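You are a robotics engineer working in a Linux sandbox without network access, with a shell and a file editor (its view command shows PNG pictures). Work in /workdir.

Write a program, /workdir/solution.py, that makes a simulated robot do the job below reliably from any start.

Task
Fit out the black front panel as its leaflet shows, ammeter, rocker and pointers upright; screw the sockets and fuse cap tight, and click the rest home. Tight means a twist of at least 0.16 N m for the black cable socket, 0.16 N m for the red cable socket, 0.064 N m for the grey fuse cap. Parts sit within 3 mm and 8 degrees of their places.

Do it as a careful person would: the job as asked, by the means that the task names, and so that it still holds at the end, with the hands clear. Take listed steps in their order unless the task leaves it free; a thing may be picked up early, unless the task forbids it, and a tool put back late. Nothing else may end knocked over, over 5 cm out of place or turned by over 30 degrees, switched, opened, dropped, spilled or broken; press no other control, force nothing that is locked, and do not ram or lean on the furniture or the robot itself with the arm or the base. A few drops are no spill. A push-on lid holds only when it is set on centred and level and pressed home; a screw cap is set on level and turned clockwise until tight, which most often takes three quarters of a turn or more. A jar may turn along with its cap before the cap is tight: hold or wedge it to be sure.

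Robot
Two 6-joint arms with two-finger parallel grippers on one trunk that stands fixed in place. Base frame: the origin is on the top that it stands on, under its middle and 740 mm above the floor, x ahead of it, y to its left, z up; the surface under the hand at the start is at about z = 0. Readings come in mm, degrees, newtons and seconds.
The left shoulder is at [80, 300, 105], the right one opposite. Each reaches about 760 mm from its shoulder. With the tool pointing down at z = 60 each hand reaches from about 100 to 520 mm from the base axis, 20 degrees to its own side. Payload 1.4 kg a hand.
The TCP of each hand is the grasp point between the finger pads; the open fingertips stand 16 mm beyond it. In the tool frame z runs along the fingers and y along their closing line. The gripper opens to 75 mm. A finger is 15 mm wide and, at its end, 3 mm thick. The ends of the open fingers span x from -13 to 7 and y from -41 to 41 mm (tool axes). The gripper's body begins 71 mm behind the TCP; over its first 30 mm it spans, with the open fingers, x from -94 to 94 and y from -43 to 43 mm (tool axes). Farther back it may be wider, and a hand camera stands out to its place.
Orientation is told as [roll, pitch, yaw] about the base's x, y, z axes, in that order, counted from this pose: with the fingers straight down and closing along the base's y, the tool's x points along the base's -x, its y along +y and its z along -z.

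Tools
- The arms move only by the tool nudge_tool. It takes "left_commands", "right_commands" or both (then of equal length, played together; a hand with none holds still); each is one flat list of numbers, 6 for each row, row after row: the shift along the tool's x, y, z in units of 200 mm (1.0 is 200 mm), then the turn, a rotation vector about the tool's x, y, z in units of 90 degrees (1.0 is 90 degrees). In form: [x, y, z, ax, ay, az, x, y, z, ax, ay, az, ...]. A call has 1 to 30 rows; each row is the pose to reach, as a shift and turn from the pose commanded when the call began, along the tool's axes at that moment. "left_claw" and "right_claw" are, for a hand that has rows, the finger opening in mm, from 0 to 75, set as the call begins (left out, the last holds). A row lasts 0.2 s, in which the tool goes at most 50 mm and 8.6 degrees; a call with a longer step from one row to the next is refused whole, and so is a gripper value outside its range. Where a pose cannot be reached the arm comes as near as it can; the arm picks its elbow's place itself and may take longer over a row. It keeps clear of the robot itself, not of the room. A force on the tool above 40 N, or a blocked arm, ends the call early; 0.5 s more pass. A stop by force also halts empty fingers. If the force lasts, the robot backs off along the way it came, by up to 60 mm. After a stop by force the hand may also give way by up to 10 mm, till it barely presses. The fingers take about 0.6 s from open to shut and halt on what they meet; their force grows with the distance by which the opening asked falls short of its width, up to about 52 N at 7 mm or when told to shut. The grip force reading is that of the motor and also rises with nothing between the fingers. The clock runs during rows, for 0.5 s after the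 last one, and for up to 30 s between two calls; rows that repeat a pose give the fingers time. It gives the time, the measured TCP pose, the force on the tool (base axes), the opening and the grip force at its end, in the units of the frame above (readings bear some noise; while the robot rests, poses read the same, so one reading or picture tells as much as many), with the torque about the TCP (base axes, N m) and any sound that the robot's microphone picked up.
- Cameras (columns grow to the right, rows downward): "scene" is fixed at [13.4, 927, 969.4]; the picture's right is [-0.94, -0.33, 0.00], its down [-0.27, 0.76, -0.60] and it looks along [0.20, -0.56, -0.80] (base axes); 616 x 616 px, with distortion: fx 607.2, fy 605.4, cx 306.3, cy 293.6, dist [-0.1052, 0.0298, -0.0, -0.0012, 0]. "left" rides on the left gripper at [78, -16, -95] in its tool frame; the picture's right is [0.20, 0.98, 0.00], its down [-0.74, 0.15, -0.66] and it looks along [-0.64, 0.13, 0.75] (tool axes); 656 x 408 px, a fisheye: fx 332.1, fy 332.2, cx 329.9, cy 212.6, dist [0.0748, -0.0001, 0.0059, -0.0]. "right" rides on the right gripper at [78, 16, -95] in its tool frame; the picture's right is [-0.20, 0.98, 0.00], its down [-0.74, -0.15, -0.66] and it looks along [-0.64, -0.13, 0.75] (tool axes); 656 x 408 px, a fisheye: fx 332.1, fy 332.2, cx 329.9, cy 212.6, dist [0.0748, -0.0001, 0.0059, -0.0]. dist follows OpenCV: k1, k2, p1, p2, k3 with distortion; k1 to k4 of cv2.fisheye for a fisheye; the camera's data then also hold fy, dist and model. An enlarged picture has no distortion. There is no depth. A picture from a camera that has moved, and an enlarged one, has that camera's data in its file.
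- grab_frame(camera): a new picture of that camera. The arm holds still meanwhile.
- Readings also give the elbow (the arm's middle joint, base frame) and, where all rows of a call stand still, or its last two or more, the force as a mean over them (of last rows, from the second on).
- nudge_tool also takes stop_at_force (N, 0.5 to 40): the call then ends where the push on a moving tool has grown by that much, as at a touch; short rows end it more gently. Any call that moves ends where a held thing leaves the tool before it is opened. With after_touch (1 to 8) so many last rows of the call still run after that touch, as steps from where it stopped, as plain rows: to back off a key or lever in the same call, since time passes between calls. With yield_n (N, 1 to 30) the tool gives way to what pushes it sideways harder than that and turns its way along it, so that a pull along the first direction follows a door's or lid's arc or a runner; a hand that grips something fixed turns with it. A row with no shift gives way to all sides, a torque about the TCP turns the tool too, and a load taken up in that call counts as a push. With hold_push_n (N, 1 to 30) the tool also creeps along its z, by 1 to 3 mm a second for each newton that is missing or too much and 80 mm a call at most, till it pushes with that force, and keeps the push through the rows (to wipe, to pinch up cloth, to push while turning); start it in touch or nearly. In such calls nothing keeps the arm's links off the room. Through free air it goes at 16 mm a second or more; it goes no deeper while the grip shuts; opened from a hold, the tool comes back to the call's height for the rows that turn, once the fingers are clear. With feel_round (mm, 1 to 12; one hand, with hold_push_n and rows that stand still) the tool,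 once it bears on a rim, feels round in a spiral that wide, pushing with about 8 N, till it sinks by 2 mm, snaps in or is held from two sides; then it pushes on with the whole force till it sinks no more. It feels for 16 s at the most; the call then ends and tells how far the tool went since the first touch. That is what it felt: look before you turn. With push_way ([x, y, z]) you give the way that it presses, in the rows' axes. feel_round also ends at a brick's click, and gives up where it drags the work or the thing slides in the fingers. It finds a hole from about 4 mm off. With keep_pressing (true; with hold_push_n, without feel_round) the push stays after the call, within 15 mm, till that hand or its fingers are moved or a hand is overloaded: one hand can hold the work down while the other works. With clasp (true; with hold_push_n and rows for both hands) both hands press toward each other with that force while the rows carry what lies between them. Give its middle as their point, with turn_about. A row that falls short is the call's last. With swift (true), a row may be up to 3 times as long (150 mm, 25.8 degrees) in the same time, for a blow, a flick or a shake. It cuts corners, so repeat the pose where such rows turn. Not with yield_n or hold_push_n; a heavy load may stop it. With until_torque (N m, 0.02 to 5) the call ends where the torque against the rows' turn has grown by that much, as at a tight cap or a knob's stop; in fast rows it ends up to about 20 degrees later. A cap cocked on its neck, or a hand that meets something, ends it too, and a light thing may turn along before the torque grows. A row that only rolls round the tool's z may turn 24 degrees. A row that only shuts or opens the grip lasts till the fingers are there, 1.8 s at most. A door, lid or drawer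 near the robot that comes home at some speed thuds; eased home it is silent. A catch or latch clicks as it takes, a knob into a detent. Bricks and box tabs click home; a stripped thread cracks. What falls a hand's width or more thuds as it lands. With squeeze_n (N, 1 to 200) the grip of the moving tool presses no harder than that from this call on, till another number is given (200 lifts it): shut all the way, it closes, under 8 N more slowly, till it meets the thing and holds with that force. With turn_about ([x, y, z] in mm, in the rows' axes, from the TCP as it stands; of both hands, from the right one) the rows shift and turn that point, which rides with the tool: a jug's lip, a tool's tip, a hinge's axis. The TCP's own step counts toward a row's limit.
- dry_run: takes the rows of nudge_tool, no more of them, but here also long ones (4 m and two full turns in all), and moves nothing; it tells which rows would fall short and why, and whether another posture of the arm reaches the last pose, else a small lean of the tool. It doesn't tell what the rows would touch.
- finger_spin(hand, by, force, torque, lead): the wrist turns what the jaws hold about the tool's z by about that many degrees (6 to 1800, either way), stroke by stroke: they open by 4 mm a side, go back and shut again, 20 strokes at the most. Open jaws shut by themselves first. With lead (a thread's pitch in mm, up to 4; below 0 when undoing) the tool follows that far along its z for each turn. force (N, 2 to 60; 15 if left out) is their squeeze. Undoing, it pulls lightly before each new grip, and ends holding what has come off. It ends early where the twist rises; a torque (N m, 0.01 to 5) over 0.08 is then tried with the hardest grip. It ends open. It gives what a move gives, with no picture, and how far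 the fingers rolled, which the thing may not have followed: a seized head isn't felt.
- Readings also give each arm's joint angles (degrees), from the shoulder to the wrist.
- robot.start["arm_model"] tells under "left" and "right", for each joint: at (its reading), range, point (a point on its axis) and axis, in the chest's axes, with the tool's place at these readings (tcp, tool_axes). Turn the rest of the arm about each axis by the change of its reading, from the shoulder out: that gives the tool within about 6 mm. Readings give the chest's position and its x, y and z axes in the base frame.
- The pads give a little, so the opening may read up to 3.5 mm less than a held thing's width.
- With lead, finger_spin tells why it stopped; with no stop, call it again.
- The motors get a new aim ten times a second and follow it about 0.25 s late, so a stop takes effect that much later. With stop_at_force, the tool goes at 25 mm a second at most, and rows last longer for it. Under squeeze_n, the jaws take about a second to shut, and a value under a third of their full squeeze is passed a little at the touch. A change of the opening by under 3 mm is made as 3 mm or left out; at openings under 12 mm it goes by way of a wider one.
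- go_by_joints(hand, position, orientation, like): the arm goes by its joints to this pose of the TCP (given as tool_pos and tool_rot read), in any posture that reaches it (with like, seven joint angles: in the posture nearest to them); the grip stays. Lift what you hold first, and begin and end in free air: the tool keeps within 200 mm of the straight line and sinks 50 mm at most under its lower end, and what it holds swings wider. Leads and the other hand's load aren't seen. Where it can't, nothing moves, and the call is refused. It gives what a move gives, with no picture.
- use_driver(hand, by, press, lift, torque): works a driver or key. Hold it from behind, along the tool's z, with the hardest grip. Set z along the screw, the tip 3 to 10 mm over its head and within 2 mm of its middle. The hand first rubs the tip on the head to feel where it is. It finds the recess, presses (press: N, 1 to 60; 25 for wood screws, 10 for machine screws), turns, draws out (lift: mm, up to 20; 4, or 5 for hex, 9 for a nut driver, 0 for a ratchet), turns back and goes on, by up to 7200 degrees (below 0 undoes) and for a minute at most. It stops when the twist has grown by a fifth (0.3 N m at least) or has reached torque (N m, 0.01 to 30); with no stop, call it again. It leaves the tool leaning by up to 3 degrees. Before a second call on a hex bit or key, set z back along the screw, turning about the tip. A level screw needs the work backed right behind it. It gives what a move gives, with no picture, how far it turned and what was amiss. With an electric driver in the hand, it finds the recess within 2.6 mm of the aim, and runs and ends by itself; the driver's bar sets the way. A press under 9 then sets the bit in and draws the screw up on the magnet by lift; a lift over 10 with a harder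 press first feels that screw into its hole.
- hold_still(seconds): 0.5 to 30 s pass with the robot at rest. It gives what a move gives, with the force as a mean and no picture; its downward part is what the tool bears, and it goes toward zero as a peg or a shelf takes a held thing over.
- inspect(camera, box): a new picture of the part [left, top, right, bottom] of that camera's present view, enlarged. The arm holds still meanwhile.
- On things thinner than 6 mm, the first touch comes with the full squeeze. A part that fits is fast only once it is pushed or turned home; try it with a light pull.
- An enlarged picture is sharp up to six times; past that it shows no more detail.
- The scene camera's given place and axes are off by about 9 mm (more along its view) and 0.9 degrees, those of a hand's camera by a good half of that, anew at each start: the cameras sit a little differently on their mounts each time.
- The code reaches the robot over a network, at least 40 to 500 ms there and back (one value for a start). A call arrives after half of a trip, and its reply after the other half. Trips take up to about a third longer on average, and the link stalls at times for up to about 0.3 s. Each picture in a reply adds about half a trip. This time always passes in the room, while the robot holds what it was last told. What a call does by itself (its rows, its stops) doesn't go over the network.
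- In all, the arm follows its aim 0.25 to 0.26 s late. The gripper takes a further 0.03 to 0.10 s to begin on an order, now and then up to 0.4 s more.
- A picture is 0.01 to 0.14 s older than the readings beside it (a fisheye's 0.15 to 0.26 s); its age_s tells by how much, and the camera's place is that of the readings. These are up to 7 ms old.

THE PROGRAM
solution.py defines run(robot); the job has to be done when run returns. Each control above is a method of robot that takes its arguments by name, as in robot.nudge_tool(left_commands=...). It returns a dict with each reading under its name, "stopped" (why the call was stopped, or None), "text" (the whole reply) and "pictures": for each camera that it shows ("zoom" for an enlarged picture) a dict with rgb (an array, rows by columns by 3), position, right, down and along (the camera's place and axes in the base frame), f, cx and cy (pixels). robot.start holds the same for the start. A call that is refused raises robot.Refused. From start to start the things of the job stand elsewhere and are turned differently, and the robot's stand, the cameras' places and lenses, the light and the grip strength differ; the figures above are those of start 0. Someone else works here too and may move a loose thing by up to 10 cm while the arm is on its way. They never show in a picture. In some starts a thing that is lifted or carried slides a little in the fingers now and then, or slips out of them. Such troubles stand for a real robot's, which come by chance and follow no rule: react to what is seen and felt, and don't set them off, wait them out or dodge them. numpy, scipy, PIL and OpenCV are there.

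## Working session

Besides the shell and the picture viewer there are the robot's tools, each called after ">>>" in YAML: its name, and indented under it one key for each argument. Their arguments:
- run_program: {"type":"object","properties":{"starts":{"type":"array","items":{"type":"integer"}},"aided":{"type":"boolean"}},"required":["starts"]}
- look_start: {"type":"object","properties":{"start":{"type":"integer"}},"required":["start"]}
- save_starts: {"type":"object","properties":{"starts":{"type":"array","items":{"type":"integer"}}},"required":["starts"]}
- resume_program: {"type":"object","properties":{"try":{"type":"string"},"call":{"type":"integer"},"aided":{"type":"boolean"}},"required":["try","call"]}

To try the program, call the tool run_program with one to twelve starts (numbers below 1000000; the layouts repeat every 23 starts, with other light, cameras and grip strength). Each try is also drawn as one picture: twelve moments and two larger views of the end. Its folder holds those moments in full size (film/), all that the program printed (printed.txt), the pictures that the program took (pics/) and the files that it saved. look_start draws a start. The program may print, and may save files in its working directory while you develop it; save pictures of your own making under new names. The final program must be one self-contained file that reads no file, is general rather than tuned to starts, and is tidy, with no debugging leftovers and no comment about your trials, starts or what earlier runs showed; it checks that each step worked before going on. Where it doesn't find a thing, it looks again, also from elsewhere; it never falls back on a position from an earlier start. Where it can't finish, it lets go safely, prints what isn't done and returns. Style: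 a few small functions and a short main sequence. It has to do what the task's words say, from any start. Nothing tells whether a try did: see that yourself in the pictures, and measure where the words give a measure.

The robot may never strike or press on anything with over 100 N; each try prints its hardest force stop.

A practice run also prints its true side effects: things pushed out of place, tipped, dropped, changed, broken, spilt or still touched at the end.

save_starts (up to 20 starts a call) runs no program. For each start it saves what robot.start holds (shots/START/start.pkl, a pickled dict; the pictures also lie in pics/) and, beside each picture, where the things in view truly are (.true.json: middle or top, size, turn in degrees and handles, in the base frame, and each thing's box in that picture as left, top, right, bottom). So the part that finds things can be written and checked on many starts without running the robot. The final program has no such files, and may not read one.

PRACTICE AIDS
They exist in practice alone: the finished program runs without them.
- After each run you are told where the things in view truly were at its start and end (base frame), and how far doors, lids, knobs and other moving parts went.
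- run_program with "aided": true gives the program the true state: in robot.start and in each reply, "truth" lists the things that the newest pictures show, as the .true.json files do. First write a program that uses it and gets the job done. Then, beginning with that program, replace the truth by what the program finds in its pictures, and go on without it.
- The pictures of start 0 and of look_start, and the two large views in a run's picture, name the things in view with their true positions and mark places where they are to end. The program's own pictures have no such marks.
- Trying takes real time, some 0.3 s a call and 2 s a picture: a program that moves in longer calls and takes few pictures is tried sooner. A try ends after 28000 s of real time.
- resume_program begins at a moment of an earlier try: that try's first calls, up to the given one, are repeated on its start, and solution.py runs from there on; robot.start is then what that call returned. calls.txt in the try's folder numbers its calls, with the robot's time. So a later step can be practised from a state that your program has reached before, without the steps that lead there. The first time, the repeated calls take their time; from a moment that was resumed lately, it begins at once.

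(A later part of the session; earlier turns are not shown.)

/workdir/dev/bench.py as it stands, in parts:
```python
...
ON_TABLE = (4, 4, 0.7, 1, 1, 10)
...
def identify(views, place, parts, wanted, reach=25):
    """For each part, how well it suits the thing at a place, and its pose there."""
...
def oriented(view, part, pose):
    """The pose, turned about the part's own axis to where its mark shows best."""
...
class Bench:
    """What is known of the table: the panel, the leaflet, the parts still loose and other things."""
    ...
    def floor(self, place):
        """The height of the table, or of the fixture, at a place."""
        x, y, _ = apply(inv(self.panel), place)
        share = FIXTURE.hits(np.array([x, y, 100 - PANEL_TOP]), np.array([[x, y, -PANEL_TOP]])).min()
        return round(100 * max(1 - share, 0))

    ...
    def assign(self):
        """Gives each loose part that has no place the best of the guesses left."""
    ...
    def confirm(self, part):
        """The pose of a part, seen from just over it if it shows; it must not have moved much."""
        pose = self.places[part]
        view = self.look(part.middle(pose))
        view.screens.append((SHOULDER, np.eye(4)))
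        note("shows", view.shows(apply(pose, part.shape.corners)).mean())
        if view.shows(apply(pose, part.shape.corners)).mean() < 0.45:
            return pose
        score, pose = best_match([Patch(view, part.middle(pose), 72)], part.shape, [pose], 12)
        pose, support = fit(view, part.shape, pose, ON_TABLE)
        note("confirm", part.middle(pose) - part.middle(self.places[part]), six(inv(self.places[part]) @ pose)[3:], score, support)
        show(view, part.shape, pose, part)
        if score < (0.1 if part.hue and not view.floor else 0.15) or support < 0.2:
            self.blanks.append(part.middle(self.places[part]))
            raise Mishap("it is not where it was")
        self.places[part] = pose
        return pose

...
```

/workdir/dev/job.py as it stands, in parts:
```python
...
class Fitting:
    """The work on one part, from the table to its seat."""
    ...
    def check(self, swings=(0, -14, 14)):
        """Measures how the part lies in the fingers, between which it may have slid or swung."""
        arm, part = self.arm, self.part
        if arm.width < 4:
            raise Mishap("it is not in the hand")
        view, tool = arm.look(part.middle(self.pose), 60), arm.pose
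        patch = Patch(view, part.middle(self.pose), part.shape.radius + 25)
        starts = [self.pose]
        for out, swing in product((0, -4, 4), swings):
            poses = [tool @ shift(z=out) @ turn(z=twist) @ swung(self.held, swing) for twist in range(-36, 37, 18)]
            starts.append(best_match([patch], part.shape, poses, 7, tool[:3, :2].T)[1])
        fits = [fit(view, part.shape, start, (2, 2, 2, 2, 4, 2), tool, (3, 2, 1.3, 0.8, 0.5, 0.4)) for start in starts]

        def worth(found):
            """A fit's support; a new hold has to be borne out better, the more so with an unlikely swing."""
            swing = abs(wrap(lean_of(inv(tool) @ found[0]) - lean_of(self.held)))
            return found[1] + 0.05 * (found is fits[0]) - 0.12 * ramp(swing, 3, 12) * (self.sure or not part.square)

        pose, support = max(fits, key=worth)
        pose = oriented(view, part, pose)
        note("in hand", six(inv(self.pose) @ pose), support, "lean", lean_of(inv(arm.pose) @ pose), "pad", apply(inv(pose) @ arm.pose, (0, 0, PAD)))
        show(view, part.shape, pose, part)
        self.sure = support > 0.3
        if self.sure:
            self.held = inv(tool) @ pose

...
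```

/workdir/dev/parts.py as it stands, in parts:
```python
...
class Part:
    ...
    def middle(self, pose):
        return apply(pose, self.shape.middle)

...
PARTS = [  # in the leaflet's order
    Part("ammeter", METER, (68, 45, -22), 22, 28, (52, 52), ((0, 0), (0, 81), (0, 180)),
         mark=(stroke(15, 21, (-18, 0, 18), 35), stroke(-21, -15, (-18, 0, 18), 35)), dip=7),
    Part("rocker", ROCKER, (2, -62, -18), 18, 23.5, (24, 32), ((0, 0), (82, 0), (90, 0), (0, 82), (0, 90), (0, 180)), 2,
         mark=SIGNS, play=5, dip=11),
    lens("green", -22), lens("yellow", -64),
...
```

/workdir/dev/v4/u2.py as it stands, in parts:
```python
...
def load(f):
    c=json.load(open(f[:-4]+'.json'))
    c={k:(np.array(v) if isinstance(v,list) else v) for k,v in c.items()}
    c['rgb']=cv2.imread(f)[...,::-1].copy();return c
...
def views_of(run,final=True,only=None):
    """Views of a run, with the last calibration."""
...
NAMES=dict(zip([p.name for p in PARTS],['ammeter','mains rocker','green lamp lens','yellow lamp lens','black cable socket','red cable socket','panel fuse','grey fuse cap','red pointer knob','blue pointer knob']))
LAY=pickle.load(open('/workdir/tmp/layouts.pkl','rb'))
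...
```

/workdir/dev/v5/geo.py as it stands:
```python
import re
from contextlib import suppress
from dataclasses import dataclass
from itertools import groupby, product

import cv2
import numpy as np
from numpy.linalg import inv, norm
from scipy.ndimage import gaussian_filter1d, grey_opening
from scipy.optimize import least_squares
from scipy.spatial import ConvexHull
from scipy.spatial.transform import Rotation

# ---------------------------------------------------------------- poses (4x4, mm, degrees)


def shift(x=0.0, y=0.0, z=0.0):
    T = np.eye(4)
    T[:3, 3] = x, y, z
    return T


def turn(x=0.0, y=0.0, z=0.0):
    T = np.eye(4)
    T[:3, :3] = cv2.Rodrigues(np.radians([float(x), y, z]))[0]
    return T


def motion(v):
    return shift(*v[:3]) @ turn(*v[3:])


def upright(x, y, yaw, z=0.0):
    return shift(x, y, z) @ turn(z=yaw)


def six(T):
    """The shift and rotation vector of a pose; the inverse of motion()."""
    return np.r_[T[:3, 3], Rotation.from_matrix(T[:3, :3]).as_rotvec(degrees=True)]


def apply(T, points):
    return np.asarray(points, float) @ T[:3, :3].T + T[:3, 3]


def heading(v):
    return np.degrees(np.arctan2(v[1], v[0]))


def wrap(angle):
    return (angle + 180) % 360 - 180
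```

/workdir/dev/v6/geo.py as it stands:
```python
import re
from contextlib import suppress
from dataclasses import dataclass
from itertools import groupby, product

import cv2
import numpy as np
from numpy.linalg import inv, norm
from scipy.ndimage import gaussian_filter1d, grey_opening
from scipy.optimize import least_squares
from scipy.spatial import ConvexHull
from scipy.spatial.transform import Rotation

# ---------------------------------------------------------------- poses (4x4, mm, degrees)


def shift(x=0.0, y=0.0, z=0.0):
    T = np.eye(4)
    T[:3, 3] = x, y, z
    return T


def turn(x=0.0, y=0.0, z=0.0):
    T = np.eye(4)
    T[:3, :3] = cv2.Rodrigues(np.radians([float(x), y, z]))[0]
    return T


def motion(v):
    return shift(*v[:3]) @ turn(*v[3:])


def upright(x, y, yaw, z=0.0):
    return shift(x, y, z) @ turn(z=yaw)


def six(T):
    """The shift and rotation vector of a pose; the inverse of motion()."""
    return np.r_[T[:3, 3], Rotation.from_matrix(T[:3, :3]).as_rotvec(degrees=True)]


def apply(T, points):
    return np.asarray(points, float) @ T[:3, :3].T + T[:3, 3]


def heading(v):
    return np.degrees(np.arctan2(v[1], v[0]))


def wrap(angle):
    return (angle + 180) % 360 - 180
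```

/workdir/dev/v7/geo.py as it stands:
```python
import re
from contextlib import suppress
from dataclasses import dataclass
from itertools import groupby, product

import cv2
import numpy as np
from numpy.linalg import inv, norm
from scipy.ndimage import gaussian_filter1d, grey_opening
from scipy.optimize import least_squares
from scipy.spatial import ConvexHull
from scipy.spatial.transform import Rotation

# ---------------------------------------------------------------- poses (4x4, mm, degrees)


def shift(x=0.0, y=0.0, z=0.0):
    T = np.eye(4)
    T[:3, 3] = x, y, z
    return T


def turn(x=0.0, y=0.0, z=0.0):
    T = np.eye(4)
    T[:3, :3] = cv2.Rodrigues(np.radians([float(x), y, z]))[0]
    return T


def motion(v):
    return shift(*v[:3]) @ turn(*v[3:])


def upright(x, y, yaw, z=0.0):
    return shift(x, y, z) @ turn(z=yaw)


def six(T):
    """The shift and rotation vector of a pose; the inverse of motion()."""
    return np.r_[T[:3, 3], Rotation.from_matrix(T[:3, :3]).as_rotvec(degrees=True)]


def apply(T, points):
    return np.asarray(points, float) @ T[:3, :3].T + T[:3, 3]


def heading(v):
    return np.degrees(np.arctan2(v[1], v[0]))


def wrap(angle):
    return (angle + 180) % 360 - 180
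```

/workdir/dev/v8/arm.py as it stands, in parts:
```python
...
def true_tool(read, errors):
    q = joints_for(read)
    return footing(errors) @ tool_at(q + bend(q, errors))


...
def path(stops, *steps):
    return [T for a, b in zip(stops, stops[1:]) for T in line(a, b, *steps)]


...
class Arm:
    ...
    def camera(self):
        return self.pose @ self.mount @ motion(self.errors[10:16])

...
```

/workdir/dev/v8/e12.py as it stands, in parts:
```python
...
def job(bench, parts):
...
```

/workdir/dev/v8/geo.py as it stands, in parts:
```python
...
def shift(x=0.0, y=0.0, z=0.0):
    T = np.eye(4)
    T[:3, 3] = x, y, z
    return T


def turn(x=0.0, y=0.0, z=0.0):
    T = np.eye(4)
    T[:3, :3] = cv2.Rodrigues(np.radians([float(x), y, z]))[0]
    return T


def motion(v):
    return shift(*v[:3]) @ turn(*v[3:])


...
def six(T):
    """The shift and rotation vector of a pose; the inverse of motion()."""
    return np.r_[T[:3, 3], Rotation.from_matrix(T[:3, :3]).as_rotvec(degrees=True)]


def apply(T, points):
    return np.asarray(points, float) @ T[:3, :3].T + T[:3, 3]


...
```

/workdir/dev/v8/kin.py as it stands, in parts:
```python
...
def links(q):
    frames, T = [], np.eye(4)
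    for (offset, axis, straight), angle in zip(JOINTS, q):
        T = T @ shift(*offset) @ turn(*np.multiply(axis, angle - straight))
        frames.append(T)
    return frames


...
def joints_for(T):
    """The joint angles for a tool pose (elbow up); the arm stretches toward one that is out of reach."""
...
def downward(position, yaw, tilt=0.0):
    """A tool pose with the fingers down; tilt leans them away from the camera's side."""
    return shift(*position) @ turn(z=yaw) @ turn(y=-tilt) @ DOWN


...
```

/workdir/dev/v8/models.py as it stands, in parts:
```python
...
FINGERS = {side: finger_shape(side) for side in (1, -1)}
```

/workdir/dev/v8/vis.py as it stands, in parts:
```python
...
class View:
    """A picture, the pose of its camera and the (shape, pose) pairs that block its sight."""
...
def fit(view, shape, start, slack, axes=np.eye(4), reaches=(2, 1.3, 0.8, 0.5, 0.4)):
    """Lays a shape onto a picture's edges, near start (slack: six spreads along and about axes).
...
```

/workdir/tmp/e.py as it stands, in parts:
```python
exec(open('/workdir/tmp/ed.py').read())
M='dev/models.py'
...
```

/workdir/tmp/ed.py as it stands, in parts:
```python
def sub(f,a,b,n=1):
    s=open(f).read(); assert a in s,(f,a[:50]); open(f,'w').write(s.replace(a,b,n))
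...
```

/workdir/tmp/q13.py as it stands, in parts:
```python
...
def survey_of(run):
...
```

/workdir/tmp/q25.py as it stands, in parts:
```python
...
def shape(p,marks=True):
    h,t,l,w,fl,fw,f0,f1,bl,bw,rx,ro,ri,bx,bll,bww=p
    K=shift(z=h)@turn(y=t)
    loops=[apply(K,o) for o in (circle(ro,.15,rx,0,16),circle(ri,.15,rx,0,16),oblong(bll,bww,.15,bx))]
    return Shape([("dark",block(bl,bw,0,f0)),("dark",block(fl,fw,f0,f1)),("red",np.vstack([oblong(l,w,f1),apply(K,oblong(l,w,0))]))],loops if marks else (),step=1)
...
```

```bash
cd /workdir; python3 - <<'E'
exec(open('tmp/ed.py').read())
sub(J,'poses, 7, tool','poses, 8, tool'); sub(B,'[pose], 12)','[pose], 14)')
E
cat > tmp/q26.py <<'E'
import sys; A=sys.argv[1:]; sys.argv=['x']
exec(open('/workdir/dev/u2.py').read())
exec(open('/workdir/dev/job.py').read())
data=pickle.load(open('tmp/rock.pkl','rb'));part=PARTS[1];rng=np.random.default_rng(0)
out=[]
def note(*a): out.append(a)
def show(*a): pass
class FA:
    def look(s,*a): return s.v
bad=0;N=0;ims=[];S=[]
last={}
for d in data:
    run,n,lens,cam,pose,w,prior,held=d
    v=View(lens,cam,[(FINGERS[s],pose@shift(y=s*w/2)) for s in FINGERS])
    f=Fitting.__new__(Fitting);f.arm=FA();f.arm.v=v;f.arm.pose=pose;f.arm.width=w;f.part=part;f.held=prior
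    f.sure=run in last and n-last[run][0]<6
    if f.sure: f.held=last[run][1]
    p0=f.held
    f.check();dv=six(inv(held)@f.held);last[run]=n,f.held;S.append(out[-1][2])
    wrong=0
    for k in range(20):
        T=pose@f.held@motion(rng.normal(size=6)*(1.5,1.5,1.5,2,2,2))@turn(z=180*(k%2))
        wrong+=(inv(pose@f.held)@oriented(v,part,T))[0,0]<0
    if wrong or norm(dv[:3])>1.6 or norm(dv[3:])>3 or S[-1]<.42: print(run,n,'vs old',dv,'vs prior',six(inv(p0)@f.held),round(S[-1],2),'wrong',wrong)
print(np.percentile(S,[0,10,50,90]))
E
python3 tmp/q26.py & python3 tmp/q6.py '034_start*' '032_start*'; wait
```

```text
032_start13 [] masked close views []
032_start15 [] masked close views []
032_start16 [] masked close views []
027_start0 76 vs old [-0.03  0.88 -1.62 -0.72 -0.16  0.2 ] vs prior [-0.18  1.94 -0.68 -0.61  0.57  0.86] 0.48 wrong 0
027_start1 137 vs old [-0.29  1.24 -1.86  1.42  0.01  0.01] vs prior [-0.7   1.5   1.26  1.05 -0.22  0.72] 0.4 wrong 0
027_start1 140 vs old [-0.28  0.81 -1.52 -0.63  0.05  0.07] vs prior [ 0.   -0.49  0.09 -2.4  -0.    0.09] 0.51 wrong 0
027_start10 94 vs old [-0.18 -0.84  1.59  0.58  0.38  0.12] vs prior [-0.33  0.39  0.18  0.26  0.12  0.64] 0.49 wrong 0
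027_start10 97 vs old [-0.13 -0.91  1.71  0.59  0.31  0.01] vs prior [ 0.1  -0.34  0.33 -0.16 -0.07 -0.08] 0.58 wrong 0
027_start15 114 vs old [-0.13 -0.83  1.78  0.65  0.29 -0.01] vs prior [-1.21  0.57 -0.29  2.4   0.4  -0.15] 0.52 wrong 0
027_start16 77 vs old [ 0.4  -0.04  0.16 -0.08 -3.28 -0.1 ] vs prior [-0.06  0.06  0.32  0.22 -1.19  0.02] 0.59 wrong 0
027_start17 82 vs old [ 0.1   0.79  1.59 -0.17 -0.18 -0.25] vs prior [-0.03  0.24  0.29  0.14  0.02 -0.22] 0.48 wrong 0
027_start6 114 vs old [-0.15 -0.81  1.45  0.68  0.3   0.18] vs prior [-1.1   0.59  0.63  0.21  0.17  0.67] 0.49 wrong 0
027_start6 117 vs old [-0.07 -1.1   1.88  0.57  0.2  -0.05] vs prior [ 0.18 -0.43  0.38 -0.16 -0.38 -0.21] 0.51 wrong 0
027_start7 115 vs old [-0.09 -0.95  1.72  0.49  0.21  0.03] vs prior [ 0.22 -0.48  0.55 -0.05 -0.34 -0.33] 0.51 wrong 0
027_start9 99 vs old [-0.2  -0.92  1.83  0.56  0.46  0.  ] vs prior [ 0.14 -0.76  1.33  0.4  -0.22 -0.41] 0.51 wrong 0
029_start1 135 vs old [ 1.95  0.71 -3.48 -0.66  0.73 -0.04] vs prior [-0.17  0.04 -0.05  0.12  0.62  0.12] 0.53 wrong 0
029_start11 122 vs old [ 0.09  1.26  2.34 -0.87 -0.11  0.03] vs prior [-0.09 -0.02  0.48 -0.15 -0.59  0.09] 0.53 wrong 0
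029_start11 124 vs old [ 0.12  0.93  1.77 -0.3  -0.28 -0.02] vs prior [-0.07  0.25  0.54 -1.01 -0.02  0.05] 0.45 wrong 0
029_start22 99 vs old [-0.24 -0.86  1.48  0.5   0.45  0.23] vs prior [ 0.11 -0.76  1.09  0.27 -0.15 -0.22] 0.54 wrong 0
029_start6 117 vs old [-0.06 -1.02  1.72  0.54  0.12 -0.01] vs prior [ 0.19 -0.4   0.32 -0.16 -0.38 -0.26] 0.51 wrong 0
031_start235 97 vs old [-0.31  0.11 -0.25 -0.04  0.5   0.54] vs prior [-0.93 -1.45  1.45 -0.77  1.62 -0.35] 0.5 wrong 1
031_start240 111 vs old [-0.23 -0.45  0.69 -0.61  0.25  0.29] vs prior [-0.75  1.36  1.73  0.16 -0.22  1.08] 0.51 wrong 1
031_start240 114 vs old [-0.1  -0.81  1.52  0.42  0.19  0.09] vs prior [ 0.13 -0.58  0.66 -0.18 -0.03 -0.2 ] 0.52 wrong 0
031_start241 82 vs old [-0.18  0.99 -1.22  2.35  0.12  0.18] vs prior [ 0.22  1.58  0.61  2.74 -0.16  0.86] 0.49 wrong 1
031_start241 84 vs old [-0.21  1.31 -2.22 -0.76 -0.18 -0.61] vs prior [ 0.21 -0.46 -0.05 -3.15 -0.48 -0.3 ] 0.55 wrong 0
031_start242 120 vs old [ 0.43 -0.86  2.07  0.51 -0.77 -0.35] vs prior [ 0.16  1.17 -1.68  3.26 -0.35 -0.6 ] 0.48 wrong 0
031_start243 145 vs old [-0.22 -0.62  1.14  0.33  0.19  0.14] vs prior [ 0.05 -0.4   0.34 -1.4  -0.24 -0.04] 0.54 wrong 1
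031_start244 116 vs old [-0.7  -0.9   2.12  0.5   1.72  0.46] vs prior [ 0.32  0.23 -0.25  2.19 -0.43 -0.27] 0.44 wrong 0
031_start246 124 vs old [ 0.14 -0.42 -1.48  2.13  0.79  0.77] vs prior [ 0.63 -1.56  1.84 -1.58  0.2   0.81] 0.41 wrong 0
031_start246 144 vs old [ 0.09  0.84  1.67 -0.54 -0.12 -0.01] vs prior [ 0.44  0.16  3.04 -0.4  -0.3   0.36] 0.47 wrong 0
031_start250 120 vs old [-0.15 -0.76  1.54  0.53  0.36  0.13] vs prior [-0.83  1.04 -0.13 -0.07 -0.22 -1.01] 0.52 wrong 0
031_start250 122 vs old [-0.93 -0.86  1.71  0.57  1.95  0.65] vs prior [ 0.08 -0.15 -0.02 -0.13 -0.15 -0.26] 0.5 wrong 0
034_start240 95 vs old [-0.18 -0.65  1.2   0.41  0.28  0.14] vs prior [-0.6   1.36  1.73  0.15  0.1   0.86] 0.51 wrong 2
034_start240 98 vs old [-0.09 -0.84  1.53  0.47  0.18  0.07] vs prior [ 0.18 -0.51  0.53 -0.24 -0.16 -0.16] 0.51 wrong 0
034_start243 123 vs old [-0.21 -0.78  1.86  0.53  0.32  0.18] vs prior [ 0.09  0.39 -0.82  3.56  0.01 -0.27] 0.56 wrong 0
034_start245 116 vs old [-0.19 -1.03  2.83  5.3   0.64 -0.06] vs prior [-0.23  1.01  3.62  5.21  0.56  0.28] 0.46 wrong 0
034_start252 97 vs old [-0.12 -0.78  1.49  0.63  0.23  0.03] vs prior [-0.17  0.71 -0.87 -0.13  0.39  0.48] 0.5 wrong 0
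034_start253 76 vs old [   0.15   -0.25   -0.94    0.21    3.72 -179.93] vs prior [ 0.62  1.33  0.46  1.06 -0.04  0.74] 0.42 wrong 0
034_start254 131 vs old [ 0.1   1.01  1.93 -0.69 -0.21  0.13] vs prior [-0.26  0.78  4.89 -0.49 -0.34  0.62] 0.5 wrong 0
034_start254 133 vs old [  1.04   3.73   6.97  -3.3  -21.52 177.85] vs prior [-0.1   0.29  0.21  0.16  0.25  0.14] 0.42 wrong 0
034_start254 144 vs old [-1.12 -3.38 -6.73  1.48  1.9  -0.26] vs prior [  1.11  11.21  -1.15  -2.61 -20.28 178.33] 0.43 wrong 0
034_start254 150 vs old [-0.76  5.63  2.03  8.78  1.37 -0.01] vs prior [-0.89  6.4   3.26  8.44  1.85  0.15] 0.45 wrong 1
034_start255 116 vs old [-0.09 -0.82  1.56  0.53  0.17 -0.15] vs prior [ 0.55 -0.72  1.12  0.21 -1.14 -0.72] 0.45 wrong 0
034_start256 98 vs old [-0.31 -0.71  1.36  0.65  0.38  0.15] vs prior [-0.21  0.55  0.56 -0.39  0.51  1.04] 0.5 wrong 1
034_start259 96 vs old [-0.16 -0.91  2.13  2.75  0.52  0.36] vs prior [0.   1.28 1.66 1.48 0.38 0.32] 0.46 wrong 0
[0.4  0.43 0.5  0.56]
032_start235 [] masked close views []
032_start240 ['fuse old 344 new 345 at [230. 293.]'] masked close views []
032_start245 [] masked close views []
032_start246 [] masked close views []
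032_start6 [] masked close views []
034_start231 [] masked close views []
034_start240 ['fuse old 345 new 1 at [231. 293.]'] masked close views []
034_start243 [] masked close views []
034_start245 [] masked close views []
034_start251 [] masked close views []
034_start252 ['fuse old 177 new 173 at [479. 322.]'] masked close views []
034_start253 [] masked close views []
034_start254 [] masked close views []
034_start255 [] masked close views []
034_start256 [] masked close views []
034_start257 [] masked close views []
034_start259 [] masked close views []
```

```bash
cd /workdir; cat > tmp/q27.py <<'E'
import sys; B=sys.argv[1:]; sys.argv=['x']
exec(open('/workdir/tmp/q13.py').read().split("if __name__")[0])
part=PARTS[6]
for run in B:
    b,V,stand,st=survey_of(run);t=np.array(LAY[int(run.split('start')[1])%23]['panel fuse']['centre'])[:2]+stand[:2,3]
    ours=[p for p in b.things if apply(inv(b.panel),p)[1]>-385]
    b.guesses=list(filter(b.possible,[m for p in ours for m in identify(V,p,b.loose,None)]));b.assign()
    taken=[p.middle(T) for p,T in b.places.items() if p is not part]
    G=sorted([(round(s,2),part.middle(T)[:2].round(),norm(part.middle(T)[:2]-t)<15) for s,p,T in b.guesses if p is part and all(norm(part.middle(T)-x)>22 for x in taken)],key=lambda g:-g[0])
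    print(run,[(s,*map(int,m),'*'*int(ok)) for s,m,ok in G[:5]], 'rank',[i for i,g in enumerate(G) if g[2]][:1],flush=True)
E
python3 tmp/q27.py 032_start240 034_start240 031_start240 027_start10 034_start252 029_start22 034_start245 034_start231 & python3 tmp/q27.py 034_start{243,251,253,254,255,256,257,259} ; wait
cat > tmp/q28.py <<'E'
import pickle,glob,numpy as np
exec(open('/workdir/dev/geo.py').read())
np.set_printoptions(precision=2,suppress=True)
D={}
for f in glob.glob('/workdir/runs/0[23]*_start*/recs.pkl'):
    if int(f.split('/')[3][:3])<26: continue
    last=-99
    for r in pickle.load(open(f,'rb')):
        if 'held' in r:
            if r['n']-last>7 and abs(r['prior'][2,2])>.98:
                d=(r['held']-r['prior'])[:3,3]
                D.setdefault(r['part'],[]).append(d)
            last=r['n']
for k,v in D.items(): print(k,len(v),np.median(v,0),np.std(v,0))
E
python3 tmp/q28.py
```

```text
032_start240 [(0.22, 538, 136, ''), (0.19, 230, 294, '*'), (0.12, 298, 132, ''), (0.12, 480, 829, ''), (0.11, 369, 478, '')] rank [1]
034_start243 [(0.39, 384, 124, '*'), (0.12, 365, 646, ''), (0.11, 372, 282, ''), (0.11, 454, 833, ''), (0.09, 3, 584, '')] rank [0]
034_start240 [(0.19, 232, 294, '*'), (0.16, 322, 184, ''), (0.13, 298, 132, ''), (0.12, 7, 352, ''), (0.1, 366, 474, '')] rank [0]
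034_start251 [(0.41, 166, 149, '*'), (0.1, 344, 757, ''), (0.1, 400, 116, ''), (0.09, 144, 581, ''), (0.09, 382, 516, '')] rank [0]
031_start240 [(0.21, 538, 134, ''), (0.18, 230, 296, '*'), (0.16, 393, 183, ''), (0.15, 412, 116, ''), (0.13, 297, 131, '')] rank [1]
034_start253 [(0.4, 250, 162, '*'), (0.4, 251, 163, '*'), (0.15, 348, 335, ''), (0.11, 422, 728, ''), (0.1, 438, 334, '')] rank [0]
027_start10 [(0.3, 230, 290, '*'), (0.15, 534, 135, ''), (0.13, -5, 368, ''), (0.11, 339, 116, ''), (0.11, 368, 478, '')] rank [0]
034_start254 [(0.41, 118, 110, '*'), (0.12, 126, 394, ''), (0.11, 278, 216, ''), (0.1, 160, 737, ''), (0.1, 244, 736, '')] rank [0]
034_start252 [(0.22, 317, 260, ''), (0.21, 379, 259, ''), (0.15, 512, 101, ''), (0.14, 346, 328, ''), (0.11, 11, 348, '')] rank [11]
034_start255 [(0.28, 151, 252, '*'), (0.13, 452, 522, ''), (0.11, 363, 214, ''), (0.1, 292, 216, ''), (0.09, 258, 811, '')] rank [0]
029_start22 [(0.16, 372, 260, ''), (0.16, 372, 260, ''), (0.16, 377, 185, ''), (0.16, 480, 320, '*'), (0.14, 328, 330, '')] rank [3]
034_start256 [(0.31, 581, 111, '*'), (0.22, 584, 110, '*'), (0.16, 334, 281, ''), (0.16, 410, 212, ''), (0.16, 525, 159, '')] rank [0]
034_start245 [(0.23, 393, 126, '*'), (0.15, 468, 814, ''), (0.11, 348, 382, ''), (0.11, 416, 124, ''), (0.11, 461, 80, '')] rank [0]
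034_start257 [(0.32, 515, 70, '*'), (0.31, 514, 70, '*'), (0.17, 530, 150, ''), (0.15, 526, 150, ''), (0.13, 264, 141, '')] rank [0]
034_start231 [(0.35, 118, 112, '*'), (0.17, 276, 218, ''), (0.17, 284, 217, ''), (0.11, 128, 394, ''), (0.1, 92, 506, '')] rank [0]
034_start259 [(0.32, 413, 188, '*'), (0.17, 368, 216, ''), (0.16, 252, 824, ''), (0.15, 364, 284, ''), (0.14, 299, 255, '')] rank [0]
rocker 47 [-0.97  0.35 -0.52] [0.76 0.47 1.4 ]
green lens 53 [-1.08  0.26 -1.17] [3.17 0.6  1.68]
black socket 50 [ 0.42  0.63 -0.96] [1.12 0.52 0.84]
red socket 52 [ 0.4   0.6  -0.85] [1.03 0.5  0.8 ]
fuse 46 [-0.28  0.37 -0.35] [1.15 0.59 0.76]
fuse cap 59 [-0.34  0.55 -0.12] [1.15 0.56 1.41]
red knob 171 [-0.01  0.   -0.03] [0.66 0.29 1.11]
blue knob 193 [ 0.    0.01 -0.07] [0.58 0.29 0.75]
yellow lens 67 [-1.67  0.18 -1.06] [3.25 0.89 2.12]
ammeter 43 [ 0.24  0.35 -0.4 ] [1.02 0.52 0.97]
```

```bash
cd /workdir; python3 tmp/q7.py 034_start252 "(480,323,19)"; grep PANEL runs/034_start252/log.txt | cut -c1-80; awk '/===== fuse$/,/===== fuse cap/' runs/034_start252/log.txt | grep -v '\] #' | cut -c9-160 | awk '{printf "%s | ", $0} END {print ""}' | sed 's/  */ /g; s/guess fuse/g/g; s/measure fuse/m/g' | cut -c1-1800
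```

```text
panel frame [ 105.55 -126.21  -31.  ]
[array([440., 316.,  12.]), array([504., 320.,  12.]), array([508., 292.,  12.])]
ammeter 0.11 [472.86 346.45  17.3 ]
rocker 0.11 [484.92 333.51  16.77]
rocker 0.15 [481.42 342.51  11.74]
yellow lens 0.17 [483.92 330.01   7.84]
black socket 0.11 [472.92 339.01  16.3 ]
red socket 0.09 [472.92 339.01  16.3 ]
fuse 0.2 [479.42 323.51  19.  ]
fuse cap 0.15 [481.92 329.51  10.  ]
red knob 0.12 [483.42 339.01  10.6 ]
[   89] PANEL [374.29 448.48  50.     0.     0.    -0.41] [ 0.   -0.43  0.04 -0.
===== fuse | m [] | g 0.21 [379.29 258.93 19. ] 1.0 0.0 | m [] | g 0.21 [353.76 259.12 19. ] 1.0 0.0 | m [] | g 0.15 [522.25 142.65 19. ] 1.0 0.0 | m [('fuse', 0.0), ('fuse', 0.0), ('fuse cap', 0.0)] | g 0.14 [345.38 328.16 19. ] 1.0 0.0 | leaflet [141. 33. -50. 0. 0. 2.] | guess red knob 0.67 [166.05 547.45 10.6 ] 1.0 93.0 | g cap 0.52 [390.28 716.04 10. ] 1.0 0.0 | guess blue knob 0.49 [160.32 407.85 10.6 ] 1.0 83.67 | g 0.29 [498.17 667.16 5. ] 0.0 90.0 | m [('fuse', 0.2), ('fuse', 0.09), ('fuse cap', 0.06)] | g 0.25 [327.94 331.11 5. ] 0.0 0.0 | m [('fuse', 0.21), ('fuse', 0.08)] | g 0.25 [402.66 258.64 5. ] 0.0 0.0 | m [('fuse', 0.26), ('fuse', 0.08)] | g 0.25 [375.56 330.41 5. ] 0.0 0.0 | m [('fuse', 0.22)] | g 0.24 [365.3 257.43 5. ] 0.0 0.0 | m [('fuse', 0.21), ('fuse', 0.07)] | g 0.24 [478.8 319.68 19. ] 1.0 0.0 | m [('fuse', 0.19), ('fuse', 0.17)] | g 0.24 [326.75 298.67 5. ] 0.0 0.0 | m [] | g 0.23 [333.73 259.38 5. ] 0.0 0.0 | m [('fuse', 0.21), ('fuse', 0.13)] | g 0.23 [374.6 299.18 5. ] 0.0 0.0 | m [('fuse', 0.34), ('fuse', 0.14)] | g 0.22 [512.89 287.53 5. ] 0.0 90.0 | m [('fuse', 0.18), ('fuse', 0.06), ('fuse cap', 0.05)] | g 0.22 [563.79 88.05 5. ] 0.0 0.0 | leaflet [141. 30. -50. 0. 0. 3.] | guess red knob 0.64 [166.69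 545.79 10.6 ] 1.0 89.96 | guess blue knob 0.57 [161.29 406.52 10.6 ] 1.0 83.95 | g cap 0.51 [388.8 718.1 10. ] 1.0 0.0 | g 0.27 [499.52 665.49 5. ] 0.0 90.0 | m [('fuse', 0.15), ('fuse', 0.05), ('fuse cap', 0.03)] | g 0.24 [478.85 320.26 19. ] 1.0 0.0 | m [('fuse', 0.32), ('fuse cap', 0.19)] | at [ 106.2 -127.27 -30.45] low 0.47 tilt 1.0 yaw -2.12 0.67 | plan 4.44 3.21 lean 0.0 tilt 1.04 pad [ 0. 0. 31.] open 23.96 direct | shows 0.41 | grasp off [-0.19 0.63 -1.13 -0.23 -0.06 0.13] | in hand [-0.24 1.02 0.93 2.34 0.48 0.08] 0.64 lean 2.3
```

View /workdir/tmp/o.png

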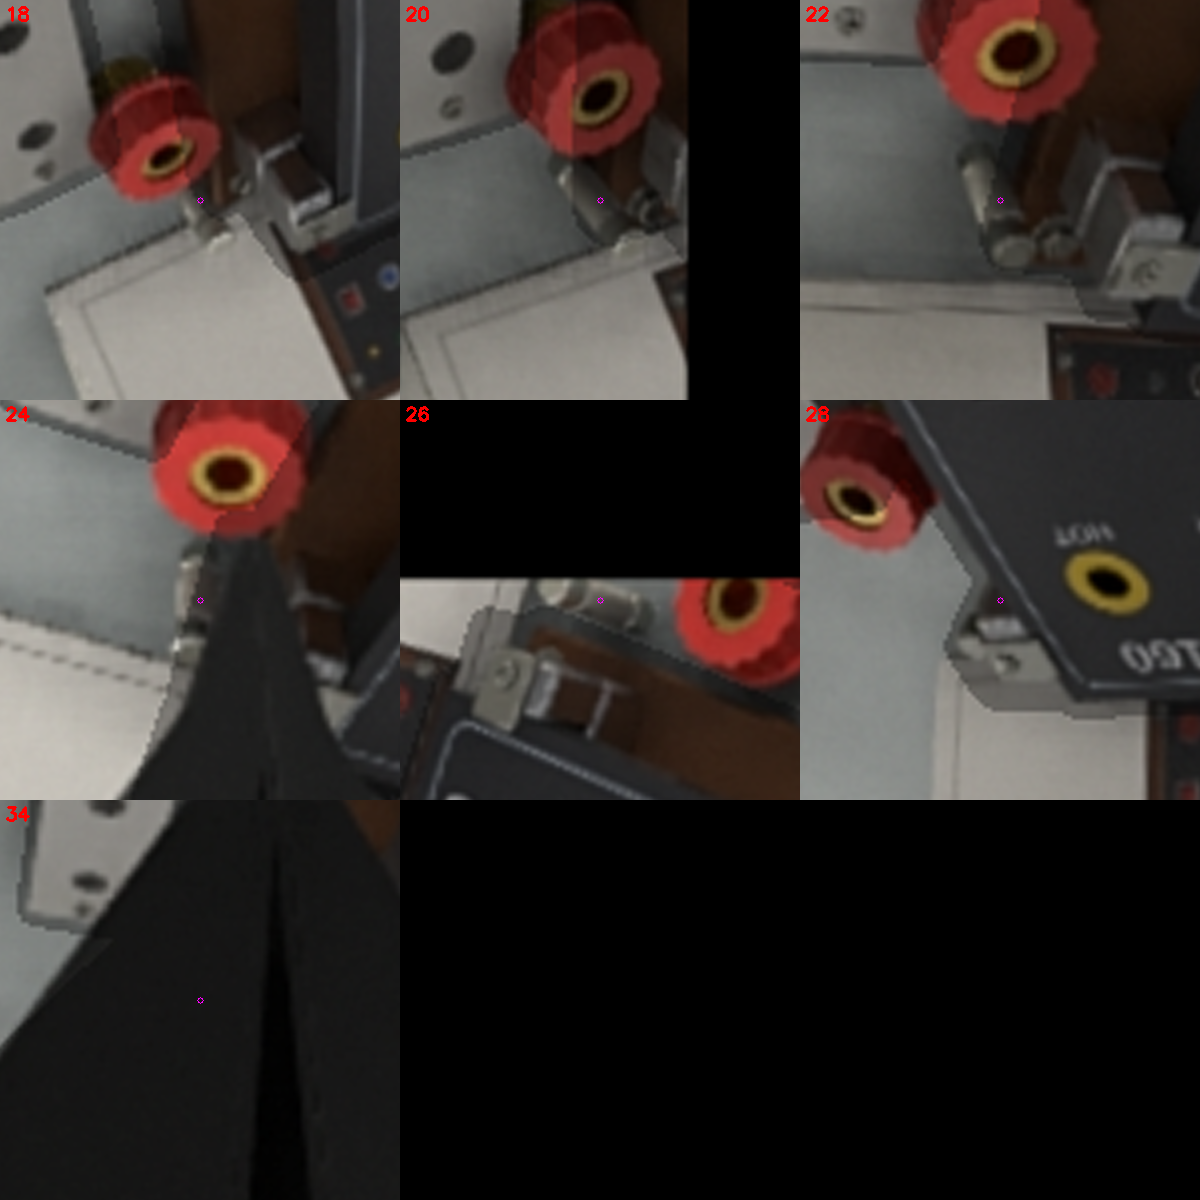

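```bash
cd /workdir; cat > tmp/q29.py <<'E'
import sys; A=sys.argv[1:]; sys.argv=['x']
exec(open('/workdir/dev/u2.py').read())
import os
def note(*a): pass
class FA:
    def look(s,*a): return s.v
rows=[]
for d in sorted(sum((glob.glob(f'runs/{a}') for a in A[1:]),[])):
    run=d.split('/')[1]
    if not os.path.exists(d+'/log.txt') or not glob.glob(d+'/state*.pkl'): continue
    L=open(d+'/log.txt').read().split('\n');todo={};n=None;part=None;first=True
    for i,l in enumerate(L):
        m=re.search(r'\] #(\d+) inspect',l)
        if m: n=int(m.group(1))
        if '=====' in l: first=True
        if 'grasp off' in l: first=False
        m=re.search(r'\] measure (.*?) \[',l)
        if m: todo[n]=m.group(1),first
    states={int(f[-7:-4]) if f[-8]=='e' else int(f[-8:-4]):f for f in glob.glob(d+'/state*.pkl')}
    recs={r['n']:r for r in pickle.load(open(d+'/recs.pkl','rb'))};lay=LAY[int(run.split('start')[1])%23]
    for v in views_of(run,final=False,only=[n for n in todo if todo[n][1]]):
        part=[p for p in PARTS if p.name==todo[v.n][0]][0]
        if NAMES[part.name] not in lay: continue
        st=pickle.load(open(states[max(k for k in states if k<v.n)],'rb'));E=st['errors'];a=FA();a.v=v
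        middle=downward((350,300,60),0);a.stand=shift(*(true_tool(middle,E)-middle)[:2,3]);a.upper_arm=a.stand@links(joints_for(recs[v.n]['read']))[1]
        b=Bench(a,st['panel']);b.leaflet=st['leaflet'];b.loose=[PARTS[i] for i in st['loose']]
        eye,z=v.camera[:3,3],v.camera[:3,2];h,w=v.rgb.shape[:2]
        z=v.camera[:3,:3]@((w/2-v.lens['cx'])/v.lens['f'],(h/2-v.lens['cy'])/v.lens['f'],1);place=eye+z*(12-eye[2])/z[2]
        if b.floor(place): continue
        v=b.look(place);t=np.array(lay[NAMES[part.name]]['centre'])[:2]+a.stand[:2,3]
        found=list(filter(b.possible,identify([v],place,b.loose,part)));top=max([0,*(s for s,_,_ in found)])
        for s,p,T in found:
            if p is part and s>.12:
                T,sup=max((fit(v,part.shape,shift(*part.middle(T))@turn(z=y)@shift(*-part.middle(T))@T,ON_TABLE) for y in (0,-6,6)),key=lambda x:x[1])
                rows.append((run,v.n,part.name,s,top,sup,T[2,2],norm(part.middle(T)[:2]-t),part.middle(T)))
pickle.dump(rows,open(A[0],'wb'))
E
(python3 tmp/q29.py tmp/m1.pkl '034_start2[34]*' '034_start25[12]' '032_start*' 029_start22 & python3 tmp/q29.py tmp/m2.pkl '034_start25[3-9]' '031_start*'; wait) 2>&1 | tail; python3 - <<'E'
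import pickle,numpy as np
R=pickle.load(open('/workdir/tmp/m1.pkl','rb'))+pickle.load(open('/workdir/tmp/m2.pkl','rb'))
for name in sorted({r[2] for r in R}):
    Q=[r for r in R if r[2]==name and r[3]>.85*r[4]]
    T=sorted([r for r in Q if r[7]<9],key=lambda r:r[3]*r[5]);F=sorted([r for r in Q if r[7]>=9],key=lambda r:-r[3]*r[5])
    f=lambda r:f'{r[3]:.2f}/{r[5]:.2f}{"L" if r[6]<.5 else ""}'
    print(name,len(T),'true',*map(f,T[:7]),'| false',len(F),*[f(r)+f'({r[7]:.0f})' for r in F[:9]])
    print('    true but beaten',*[f(r)+f'<{r[4]:.2f}' for r in R if r[2]==name and r[3]<=.85*r[4] and r[7]<4 and r[5]>.45 and not any(q[:2]==r[:2] for q in T)])
E
```

```text
ammeter 26 true 0.29/0.17 0.29/0.37 0.30/0.38 0.33/0.48 0.24/0.69 0.28/0.67 0.34/0.60 | false 1 0.33/0.62(87)
    true but beaten
black socket 25 true 0.48/0.46 0.52/0.43 0.50/0.45 0.49/0.46 0.51/0.45 0.55/0.43 0.57/0.44 | false 0
    true but beaten
blue knob 32 true 0.57/0.55 0.63/0.51 0.62/0.51 0.60/0.53 0.59/0.54 0.60/0.53 0.64/0.51 | false 1 0.62/0.52(74)
    true but beaten
fuse 24 true 0.17/0.52 0.21/0.62 0.36/0.43 0.33/0.53 0.29/0.63 0.36/0.50 0.37/0.49 | false 73 0.34/0.20L(136) 0.19/0.27L(265) 0.18/0.27L(266) 0.20/0.24L(370) 0.21/0.23L(268) 0.21/0.23L(267) 0.20/0.22L(371) 0.19/0.22L(370) 0.20/0.21L(357)
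    true but beaten
fuse cap 36 true 0.28/0.15L 0.24/0.19L 0.26/0.23L 0.31/0.20L 0.33/0.20L 0.35/0.21L 0.33/0.23L | false 0
    true but beaten
green lens 27 true 0.35/0.21 0.33/0.25 0.33/0.39L 0.29/0.58L 0.38/0.48L 0.38/0.53L 0.34/0.59L | false 1 0.28/0.16(9)
    true but beaten
red knob 35 true 0.52/0.43 0.66/0.35 0.66/0.36 0.60/0.42 0.62/0.41 0.47/0.54 0.58/0.44 | false 0
    true but beaten
red socket 22 true 0.34/0.42 0.35/0.46 0.35/0.48 0.42/0.43 0.44/0.44 0.44/0.45 0.45/0.45 | false 1 0.48/0.45(53)
    true but beaten
rocker 37 true 0.31/0.21L 0.33/0.20L 0.35/0.27L 0.36/0.32L 0.38/0.32L 0.29/0.45L 0.36/0.36L | false 4 0.46/0.38L(85) 0.44/0.39L(84) 0.17/0.11L(416) 0.19/0.08L(417)
    true but beaten
yellow lens 27 true 0.27/0.54L 0.29/0.63L 0.29/0.64L 0.34/0.58L 0.34/0.59L 0.37/0.60L 0.37/0.63L | false 8 0.53/0.72L(33) 0.54/0.57L(77) 0.46/0.63L(27) 0.47/0.60L(59) 0.25/0.26(11) 0.25/0.26(10) 0.26/0.24(10) 0.19/0.29(23)
    true but beaten
```

```bash
cd /workdir; python3 - <<'E'
import glob,re
for f in sorted(glob.glob('/workdir/runs/0[23]*_start*/log.txt')):
    if int(f.split('/')[3][:3])<26: continue
    L=[l for l in open(f) if '] #' not in l]
    for i,l in enumerate(L):
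        if ']   at ' in l and 'measure' in L[i-1]:
            s=float(re.search(r"', ([\d.]+)\)",L[i-1]).group(1));sup=float(l.split()[-1])
            if s*sup<.1 and not f.endswith('034_start240/log.txt'):
                nxt=[x[8:50].strip() for x in L[i+1:i+9] if re.search('MISHAP|in hand',x)][:1]
                print(f.split('/')[3],L[i-1].split('measure')[1].split('[')[0],s,sup,re.sub(' +',' ',l[12:].split('yaw')[0]),nxt)
E
```

```text
027_start0  fuse cap  0.3 0.31  [-159.26 156.42 -40.49] low -0.29 tilt 1.0  ['in hand [-0.02  1.93  0.39  5.59  0.51  0.']
029_start11  ammeter  0.23 0.36  [ 14.71 165.94 -31.48] low 0.94 tilt 1.0  ['in hand [ 1.09 -0.2   0.35  0.27 -1.19  0.']
029_start11  fuse  0.31 0.3  [153.9 103.7 -45.12] low -0.15 tilt 0.0  ['MISHAP there is no room to take the fuse']
029_start11  fuse  0.31 0.32  [153.57 104.38 -44.85] low 0.04 tilt 0.01  ['MISHAP there is no room to take the fuse']
029_start11  fuse  0.3 0.31  [153.8 103.27 -44.98] low 0.02 tilt -0.0  ['MISHAP there is no room to take the fuse']
029_start11  fuse  0.21 0.34  [ 98.2 -50.69 5.08] low 49.92 tilt 0.01  ['MISHAP the fuse is not in the hand']
029_start11  red knob  0.25 0.33  [149.38 22.71 -39.05] low 0.19 tilt -1.0  ['MISHAP there is no room to take the red kn']
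029_start11  red knob  0.31 0.26  [148.89 24.06 -39.38] low -0.04 tilt -1.0  ['MISHAP there is no room to take the red kn']
029_start11  red knob  0.32 0.29  [148.98 22.57 -39.51] low -0.22 tilt -1.0  ['MISHAP there is no room to take the red kn']
029_start11  red knob  0.31 0.27  [149.43 23.52 -39.54] low -0.26 tilt -1.0  ['MISHAP there is no room to take the red kn']
029_start11  red knob  0.31 0.25  [149.25 23.3 -39.49] low -0.16 tilt -1.0  ['MISHAP there is no room to take the red kn']
029_start11  red knob  0.27 0.29  [148.28 25.95 -39.17] low 0.16 tilt -1.0  ['MISHAP there is no room to take the red kn']
029_start11  red knob  0.32 0.25  [148.98 23.66 -39.56] low -0.26 tilt -1.0  ['MISHAP there is no room to take the red kn']
029_start11  red knob  0.28 0.28  [148.02 26.78 -39.21] low 0.04 tilt -1.0  ['MISHAP there is no room to take the red kn']
029_start11  red knob  0.32 0.26  [148.95 22.99 -39.54] low -0.28 tilt -1.0  ['MISHAP there is no room to take the red kn']
029_start11  red knob  0.3 0.28  [148.98 23.38 -39.56] low -0.24 tilt -1.0  ['MISHAP there is no room to take the red kn']
029_start11  red knob  0.3 0.26  [149.25 23.43 -39.51] low -0.23 tilt -1.0  ['MISHAP there is no room to take the red kn']
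029_start11  red knob  0.31 0.26  [149.14 23.38 -39.44] low -0.11 tilt -1.0  ['MISHAP there is no room to take the red kn']
029_start11  red knob  0.31 0.27  [149.12 23.43 -39.41] low -0.08 tilt -1.0  ['MISHAP there is no room to take the red kn']
029_start13  rocker  0.3 0.3  [-19.12 -78.53 16.18] low 49.63 tilt -1.0  ['MISHAP the rocker is not in the hand']
029_start13  rocker  0.29 0.32  [-19.47 -77.94 16.89] low 50.01 tilt -1.0  ['MISHAP the rocker is not in the hand']
029_start13  rocker  0.29 0.31  [-19.53 -78.32 16.43] low 49.93 tilt -1.0  ['MISHAP the rocker is not in the hand']
029_start13  rocker  0.3 0.3  [-19.59 -78.23 16.32] low 49.73 tilt -1.0  ['MISHAP the rocker is not in the hand']
029_start13  rocker  0.3 0.3  [-19.56 -78.28 16.15] low 49.63 tilt -1.0  ['MISHAP the rocker is not where it was']
029_start13  rocker  0.3 0.31  [-19.62 -77.68 16.88] low 50.06 tilt -1.0  ['MISHAP the rocker is not in the hand']
029_start13  rocker  0.3 0.3  [-19.74 -78.2 16.59] low 50.03 tilt -1.0  ['MISHAP the rocker is not in the hand']
029_start18  fuse cap  0.22 0.36  [ 83.83 -78.44 9.71] low 49.94 tilt 1.0  ['MISHAP the fuse cap is not in the hand']
029_start2  fuse  0.25 0.26  [-244.7 330.95 -45.02] low -0.02 tilt 0.0  ['MISHAP the fuse is not where it was']
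029_start2  fuse  0.23 0.29  [-266.86 330.05 -44.91] low 0.03 tilt 0.0  ['MISHAP the fuse is not where it was']
029_start2  fuse  0.25 0.27  [-258.77 331.86 -45. ] low -0.01 tilt -0.0  ['MISHAP the fuse is not where it was']
029_start2  fuse  0.21 0.35  [ 97.63 -50.17 5.05] low 49.93 tilt 0.01  ['MISHAP the fuse is not in the hand']
029_start2  fuse  0.22 0.28  [ 97.69 -46.25 5.01] low 50.0 tilt -0.0  ['MISHAP the fuse is not in the hand']
029_start2  fuse  0.25 0.25  [-245.91 331.95 -45.03] low -0.11 tilt 0.0  ['MISHAP the fuse is not in the hand']
029_start2  fuse  0.22 0.28  [-223.98 331.75 -45.05] low -0.15 tilt 0.01  ['MISHAP the fuse is not where it was']
029_start2  fuse  0.22 0.26  [-249.61 330.1 -44.94] low 0.01 tilt 0.0  ['MISHAP the fuse is not where it was']
029_start2  fuse  0.26 0.27  [-233.35 331.68 -45. ] low -0.03 tilt 0.0  ['MISHAP the fuse is not in the hand']
029_start2  fuse  0.22 0.3  [158.97 164.62 -44.91] low 0.04 tilt 0.0  ['MISHAP there is no room to take the fuse']
029_start2  fuse  0.24 0.28  [-244.43 331.68 -44.98] low 0.0 tilt 0.0  ['MISHAP the fuse is not where it was']
029_start2  fuse  0.22 0.31  [158.88 213.95 -44.98] low -0.01 tilt 0.0  ['MISHAP there is no room to take the fuse']
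029_start2  fuse  0.23 0.29  [157.9 241.51 -45.09] low -0.14 tilt 0.0  ['MISHAP there is no room to take the fuse']
029_start2  fuse  0.23 0.26  [158.41 241.48 -44.97] low 0.02 tilt -0.0  ['MISHAP there is no room to take the fuse']
029_start2  fuse cap  0.36 0.27  [-26.86 -79.57 10.99] low 50.16 tilt 0.0  ['MISHAP the fuse cap is not in the hand']
029_start2  fuse cap  0.36 0.26  [-26.86 -80.83 10.88] low 49.99 tilt 0.01  ['MISHAP the fuse cap is not in the hand']
029_start3  rocker  0.3 0.29  [-18.13 -79.3 16.62] low 50.14 tilt -1.0  ['MISHAP the rocker is not where it was']
029_start3  rocker  0.3 0.28  [-24.34 70.96 16.52] low 50.06 tilt -1.0  ['MISHAP the rocker is not where it was']
029_start3  rocker  0.32 0.3  [-23.82 70.33 16.38] low 49.81 tilt -1.0  ['MISHAP the rocker is not where it was']
029_start3  rocker  0.32 0.3  [-23.38 70.23 16.41] low 49.88 tilt -1.0  ['MISHAP the rocker is not where it was']
029_start3  fuse  0.27 0.27  [-60.35 329. -45.02] low -0.06 tilt 0.0  ['MISHAP the fuse is not in the hand']
029_start3  fuse  0.26 0.28  [-63.95 328.52 -45. ] low -0.02 tilt -0.0  ['MISHAP the fuse is not in the hand']
029_start3  fuse  0.21 0.31  [ 164.09 -399.24 -45.13] low -0.17 tilt -0.0  ['MISHAP there is no room to take the fuse']
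029_start3  fuse cap  0.31 0.32  [-144.07 -101.14 -40.49] low -0.26 tilt 1.0  ['in hand [ 0.66 -2.94 -3.39  4.62 -3.13 36.']
029_start3  blue knob  0.26 0.25  [ 91.9 -70.44 12.85] low 49.97 tilt -0.15  ['MISHAP the blue knob is not in the hand']
029_start3  blue knob  0.25 0.27  [ 86.6 -74.1 12.94] low 50.01 tilt -0.16  ['MISHAP the blue knob is not where it was']
029_start3  blue knob  0.22 0.27  [ 82.78 -77.47 12.88] low 49.96 tilt -0.16  ['MISHAP the blue knob is not in the hand']
029_start3  blue knob  0.24 0.26  [ 85.29 -76.82 10.51] low 49.86 tilt -1.0  ['MISHAP the blue knob is not where it was']
029_start4  red knob  0.26 0.26  [-19.08 -76.29 16.67] low 50.06 tilt -0.16  ['MISHAP the red knob is not where it was']
029_start4  red knob  0.29 0.25  [-20.42 -68.2 16.78] low 50.32 tilt -0.17  ['MISHAP the red knob is not in the hand']
029_start8  rocker  0.23 0.29  [143.16 -19.34 -32.99] low 0.81 tilt -1.0  ['MISHAP there is no room to take the rocker']
029_start8  rocker  0.28 0.26  [-18.79 -79.06 16.58] low 50.35 tilt -1.0  ['MISHAP the rocker is not in the hand']
029_start8  rocker  0.3 0.33  [-18.08 -61.43 16.56] low 50.22 tilt -1.0  ['MISHAP the rocker is not where it was']
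029_start8  rocker  0.29 0.33  [-18.18 -60.28 16.55] low 50.28 tilt -1.0  ['MISHAP the rocker is not where it was']
029_start8  rocker  0.3 0.31  [-18.05 -59.96 16.51] low 50.18 tilt -1.0  ['MISHAP the rocker is not where it was']
029_start8  rocker  0.28 0.33  [-18.3 -60.63 16.58] low 50.31 tilt -1.0  ['MISHAP the rocker is not where it was']
029_start8  rocker  0.3 0.33  [-18.09 -59.6 16.62] low 50.37 tilt -1.0  ['MISHAP the rocker is not where it was']
029_start8  rocker  0.29 0.33  [-18.27 -59.69 16.71] low 50.47 tilt -1.0  ['MISHAP the rocker is not where it was']
029_start8  rocker  0.28 0.28  [-18.52 -60.84 16.56] low 50.33 tilt -1.0  ['MISHAP the rocker is not in the hand']
029_start8  rocker  0.29 0.33  [-18.1 -60.52 16.5 ] low 50.2 tilt -1.0  ['MISHAP the rocker is not where it was']
029_start8  rocker  0.3 0.33  [-18.07 -60.82 16.67] low 50.39 tilt -1.0  ['MISHAP the rocker is not in the hand']
029_start8  rocker  0.3 0.33  [-18.09 -60.69 16.55] low 50.3 tilt -1.0  ['MISHAP the rocker is not where it was']
029_start8  rocker  0.29 0.3  [-18.08 -59.66 16.58] low 50.35 tilt -1.0  ['MISHAP the rocker is not in the hand']
031_start231  green lens  0.25 0.39  [ 32.36 -123.59 -42.09] low 0.06 tilt -0.09  ['MISHAP it is not where it was']
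034_start256  fuse cap  0.32 0.28  [-143.15 -101.14 -40.31] low -0.37 tilt 1.0  ['in hand [-0.65 -0.39  0.56 -0.48  0.7  -0.']
```

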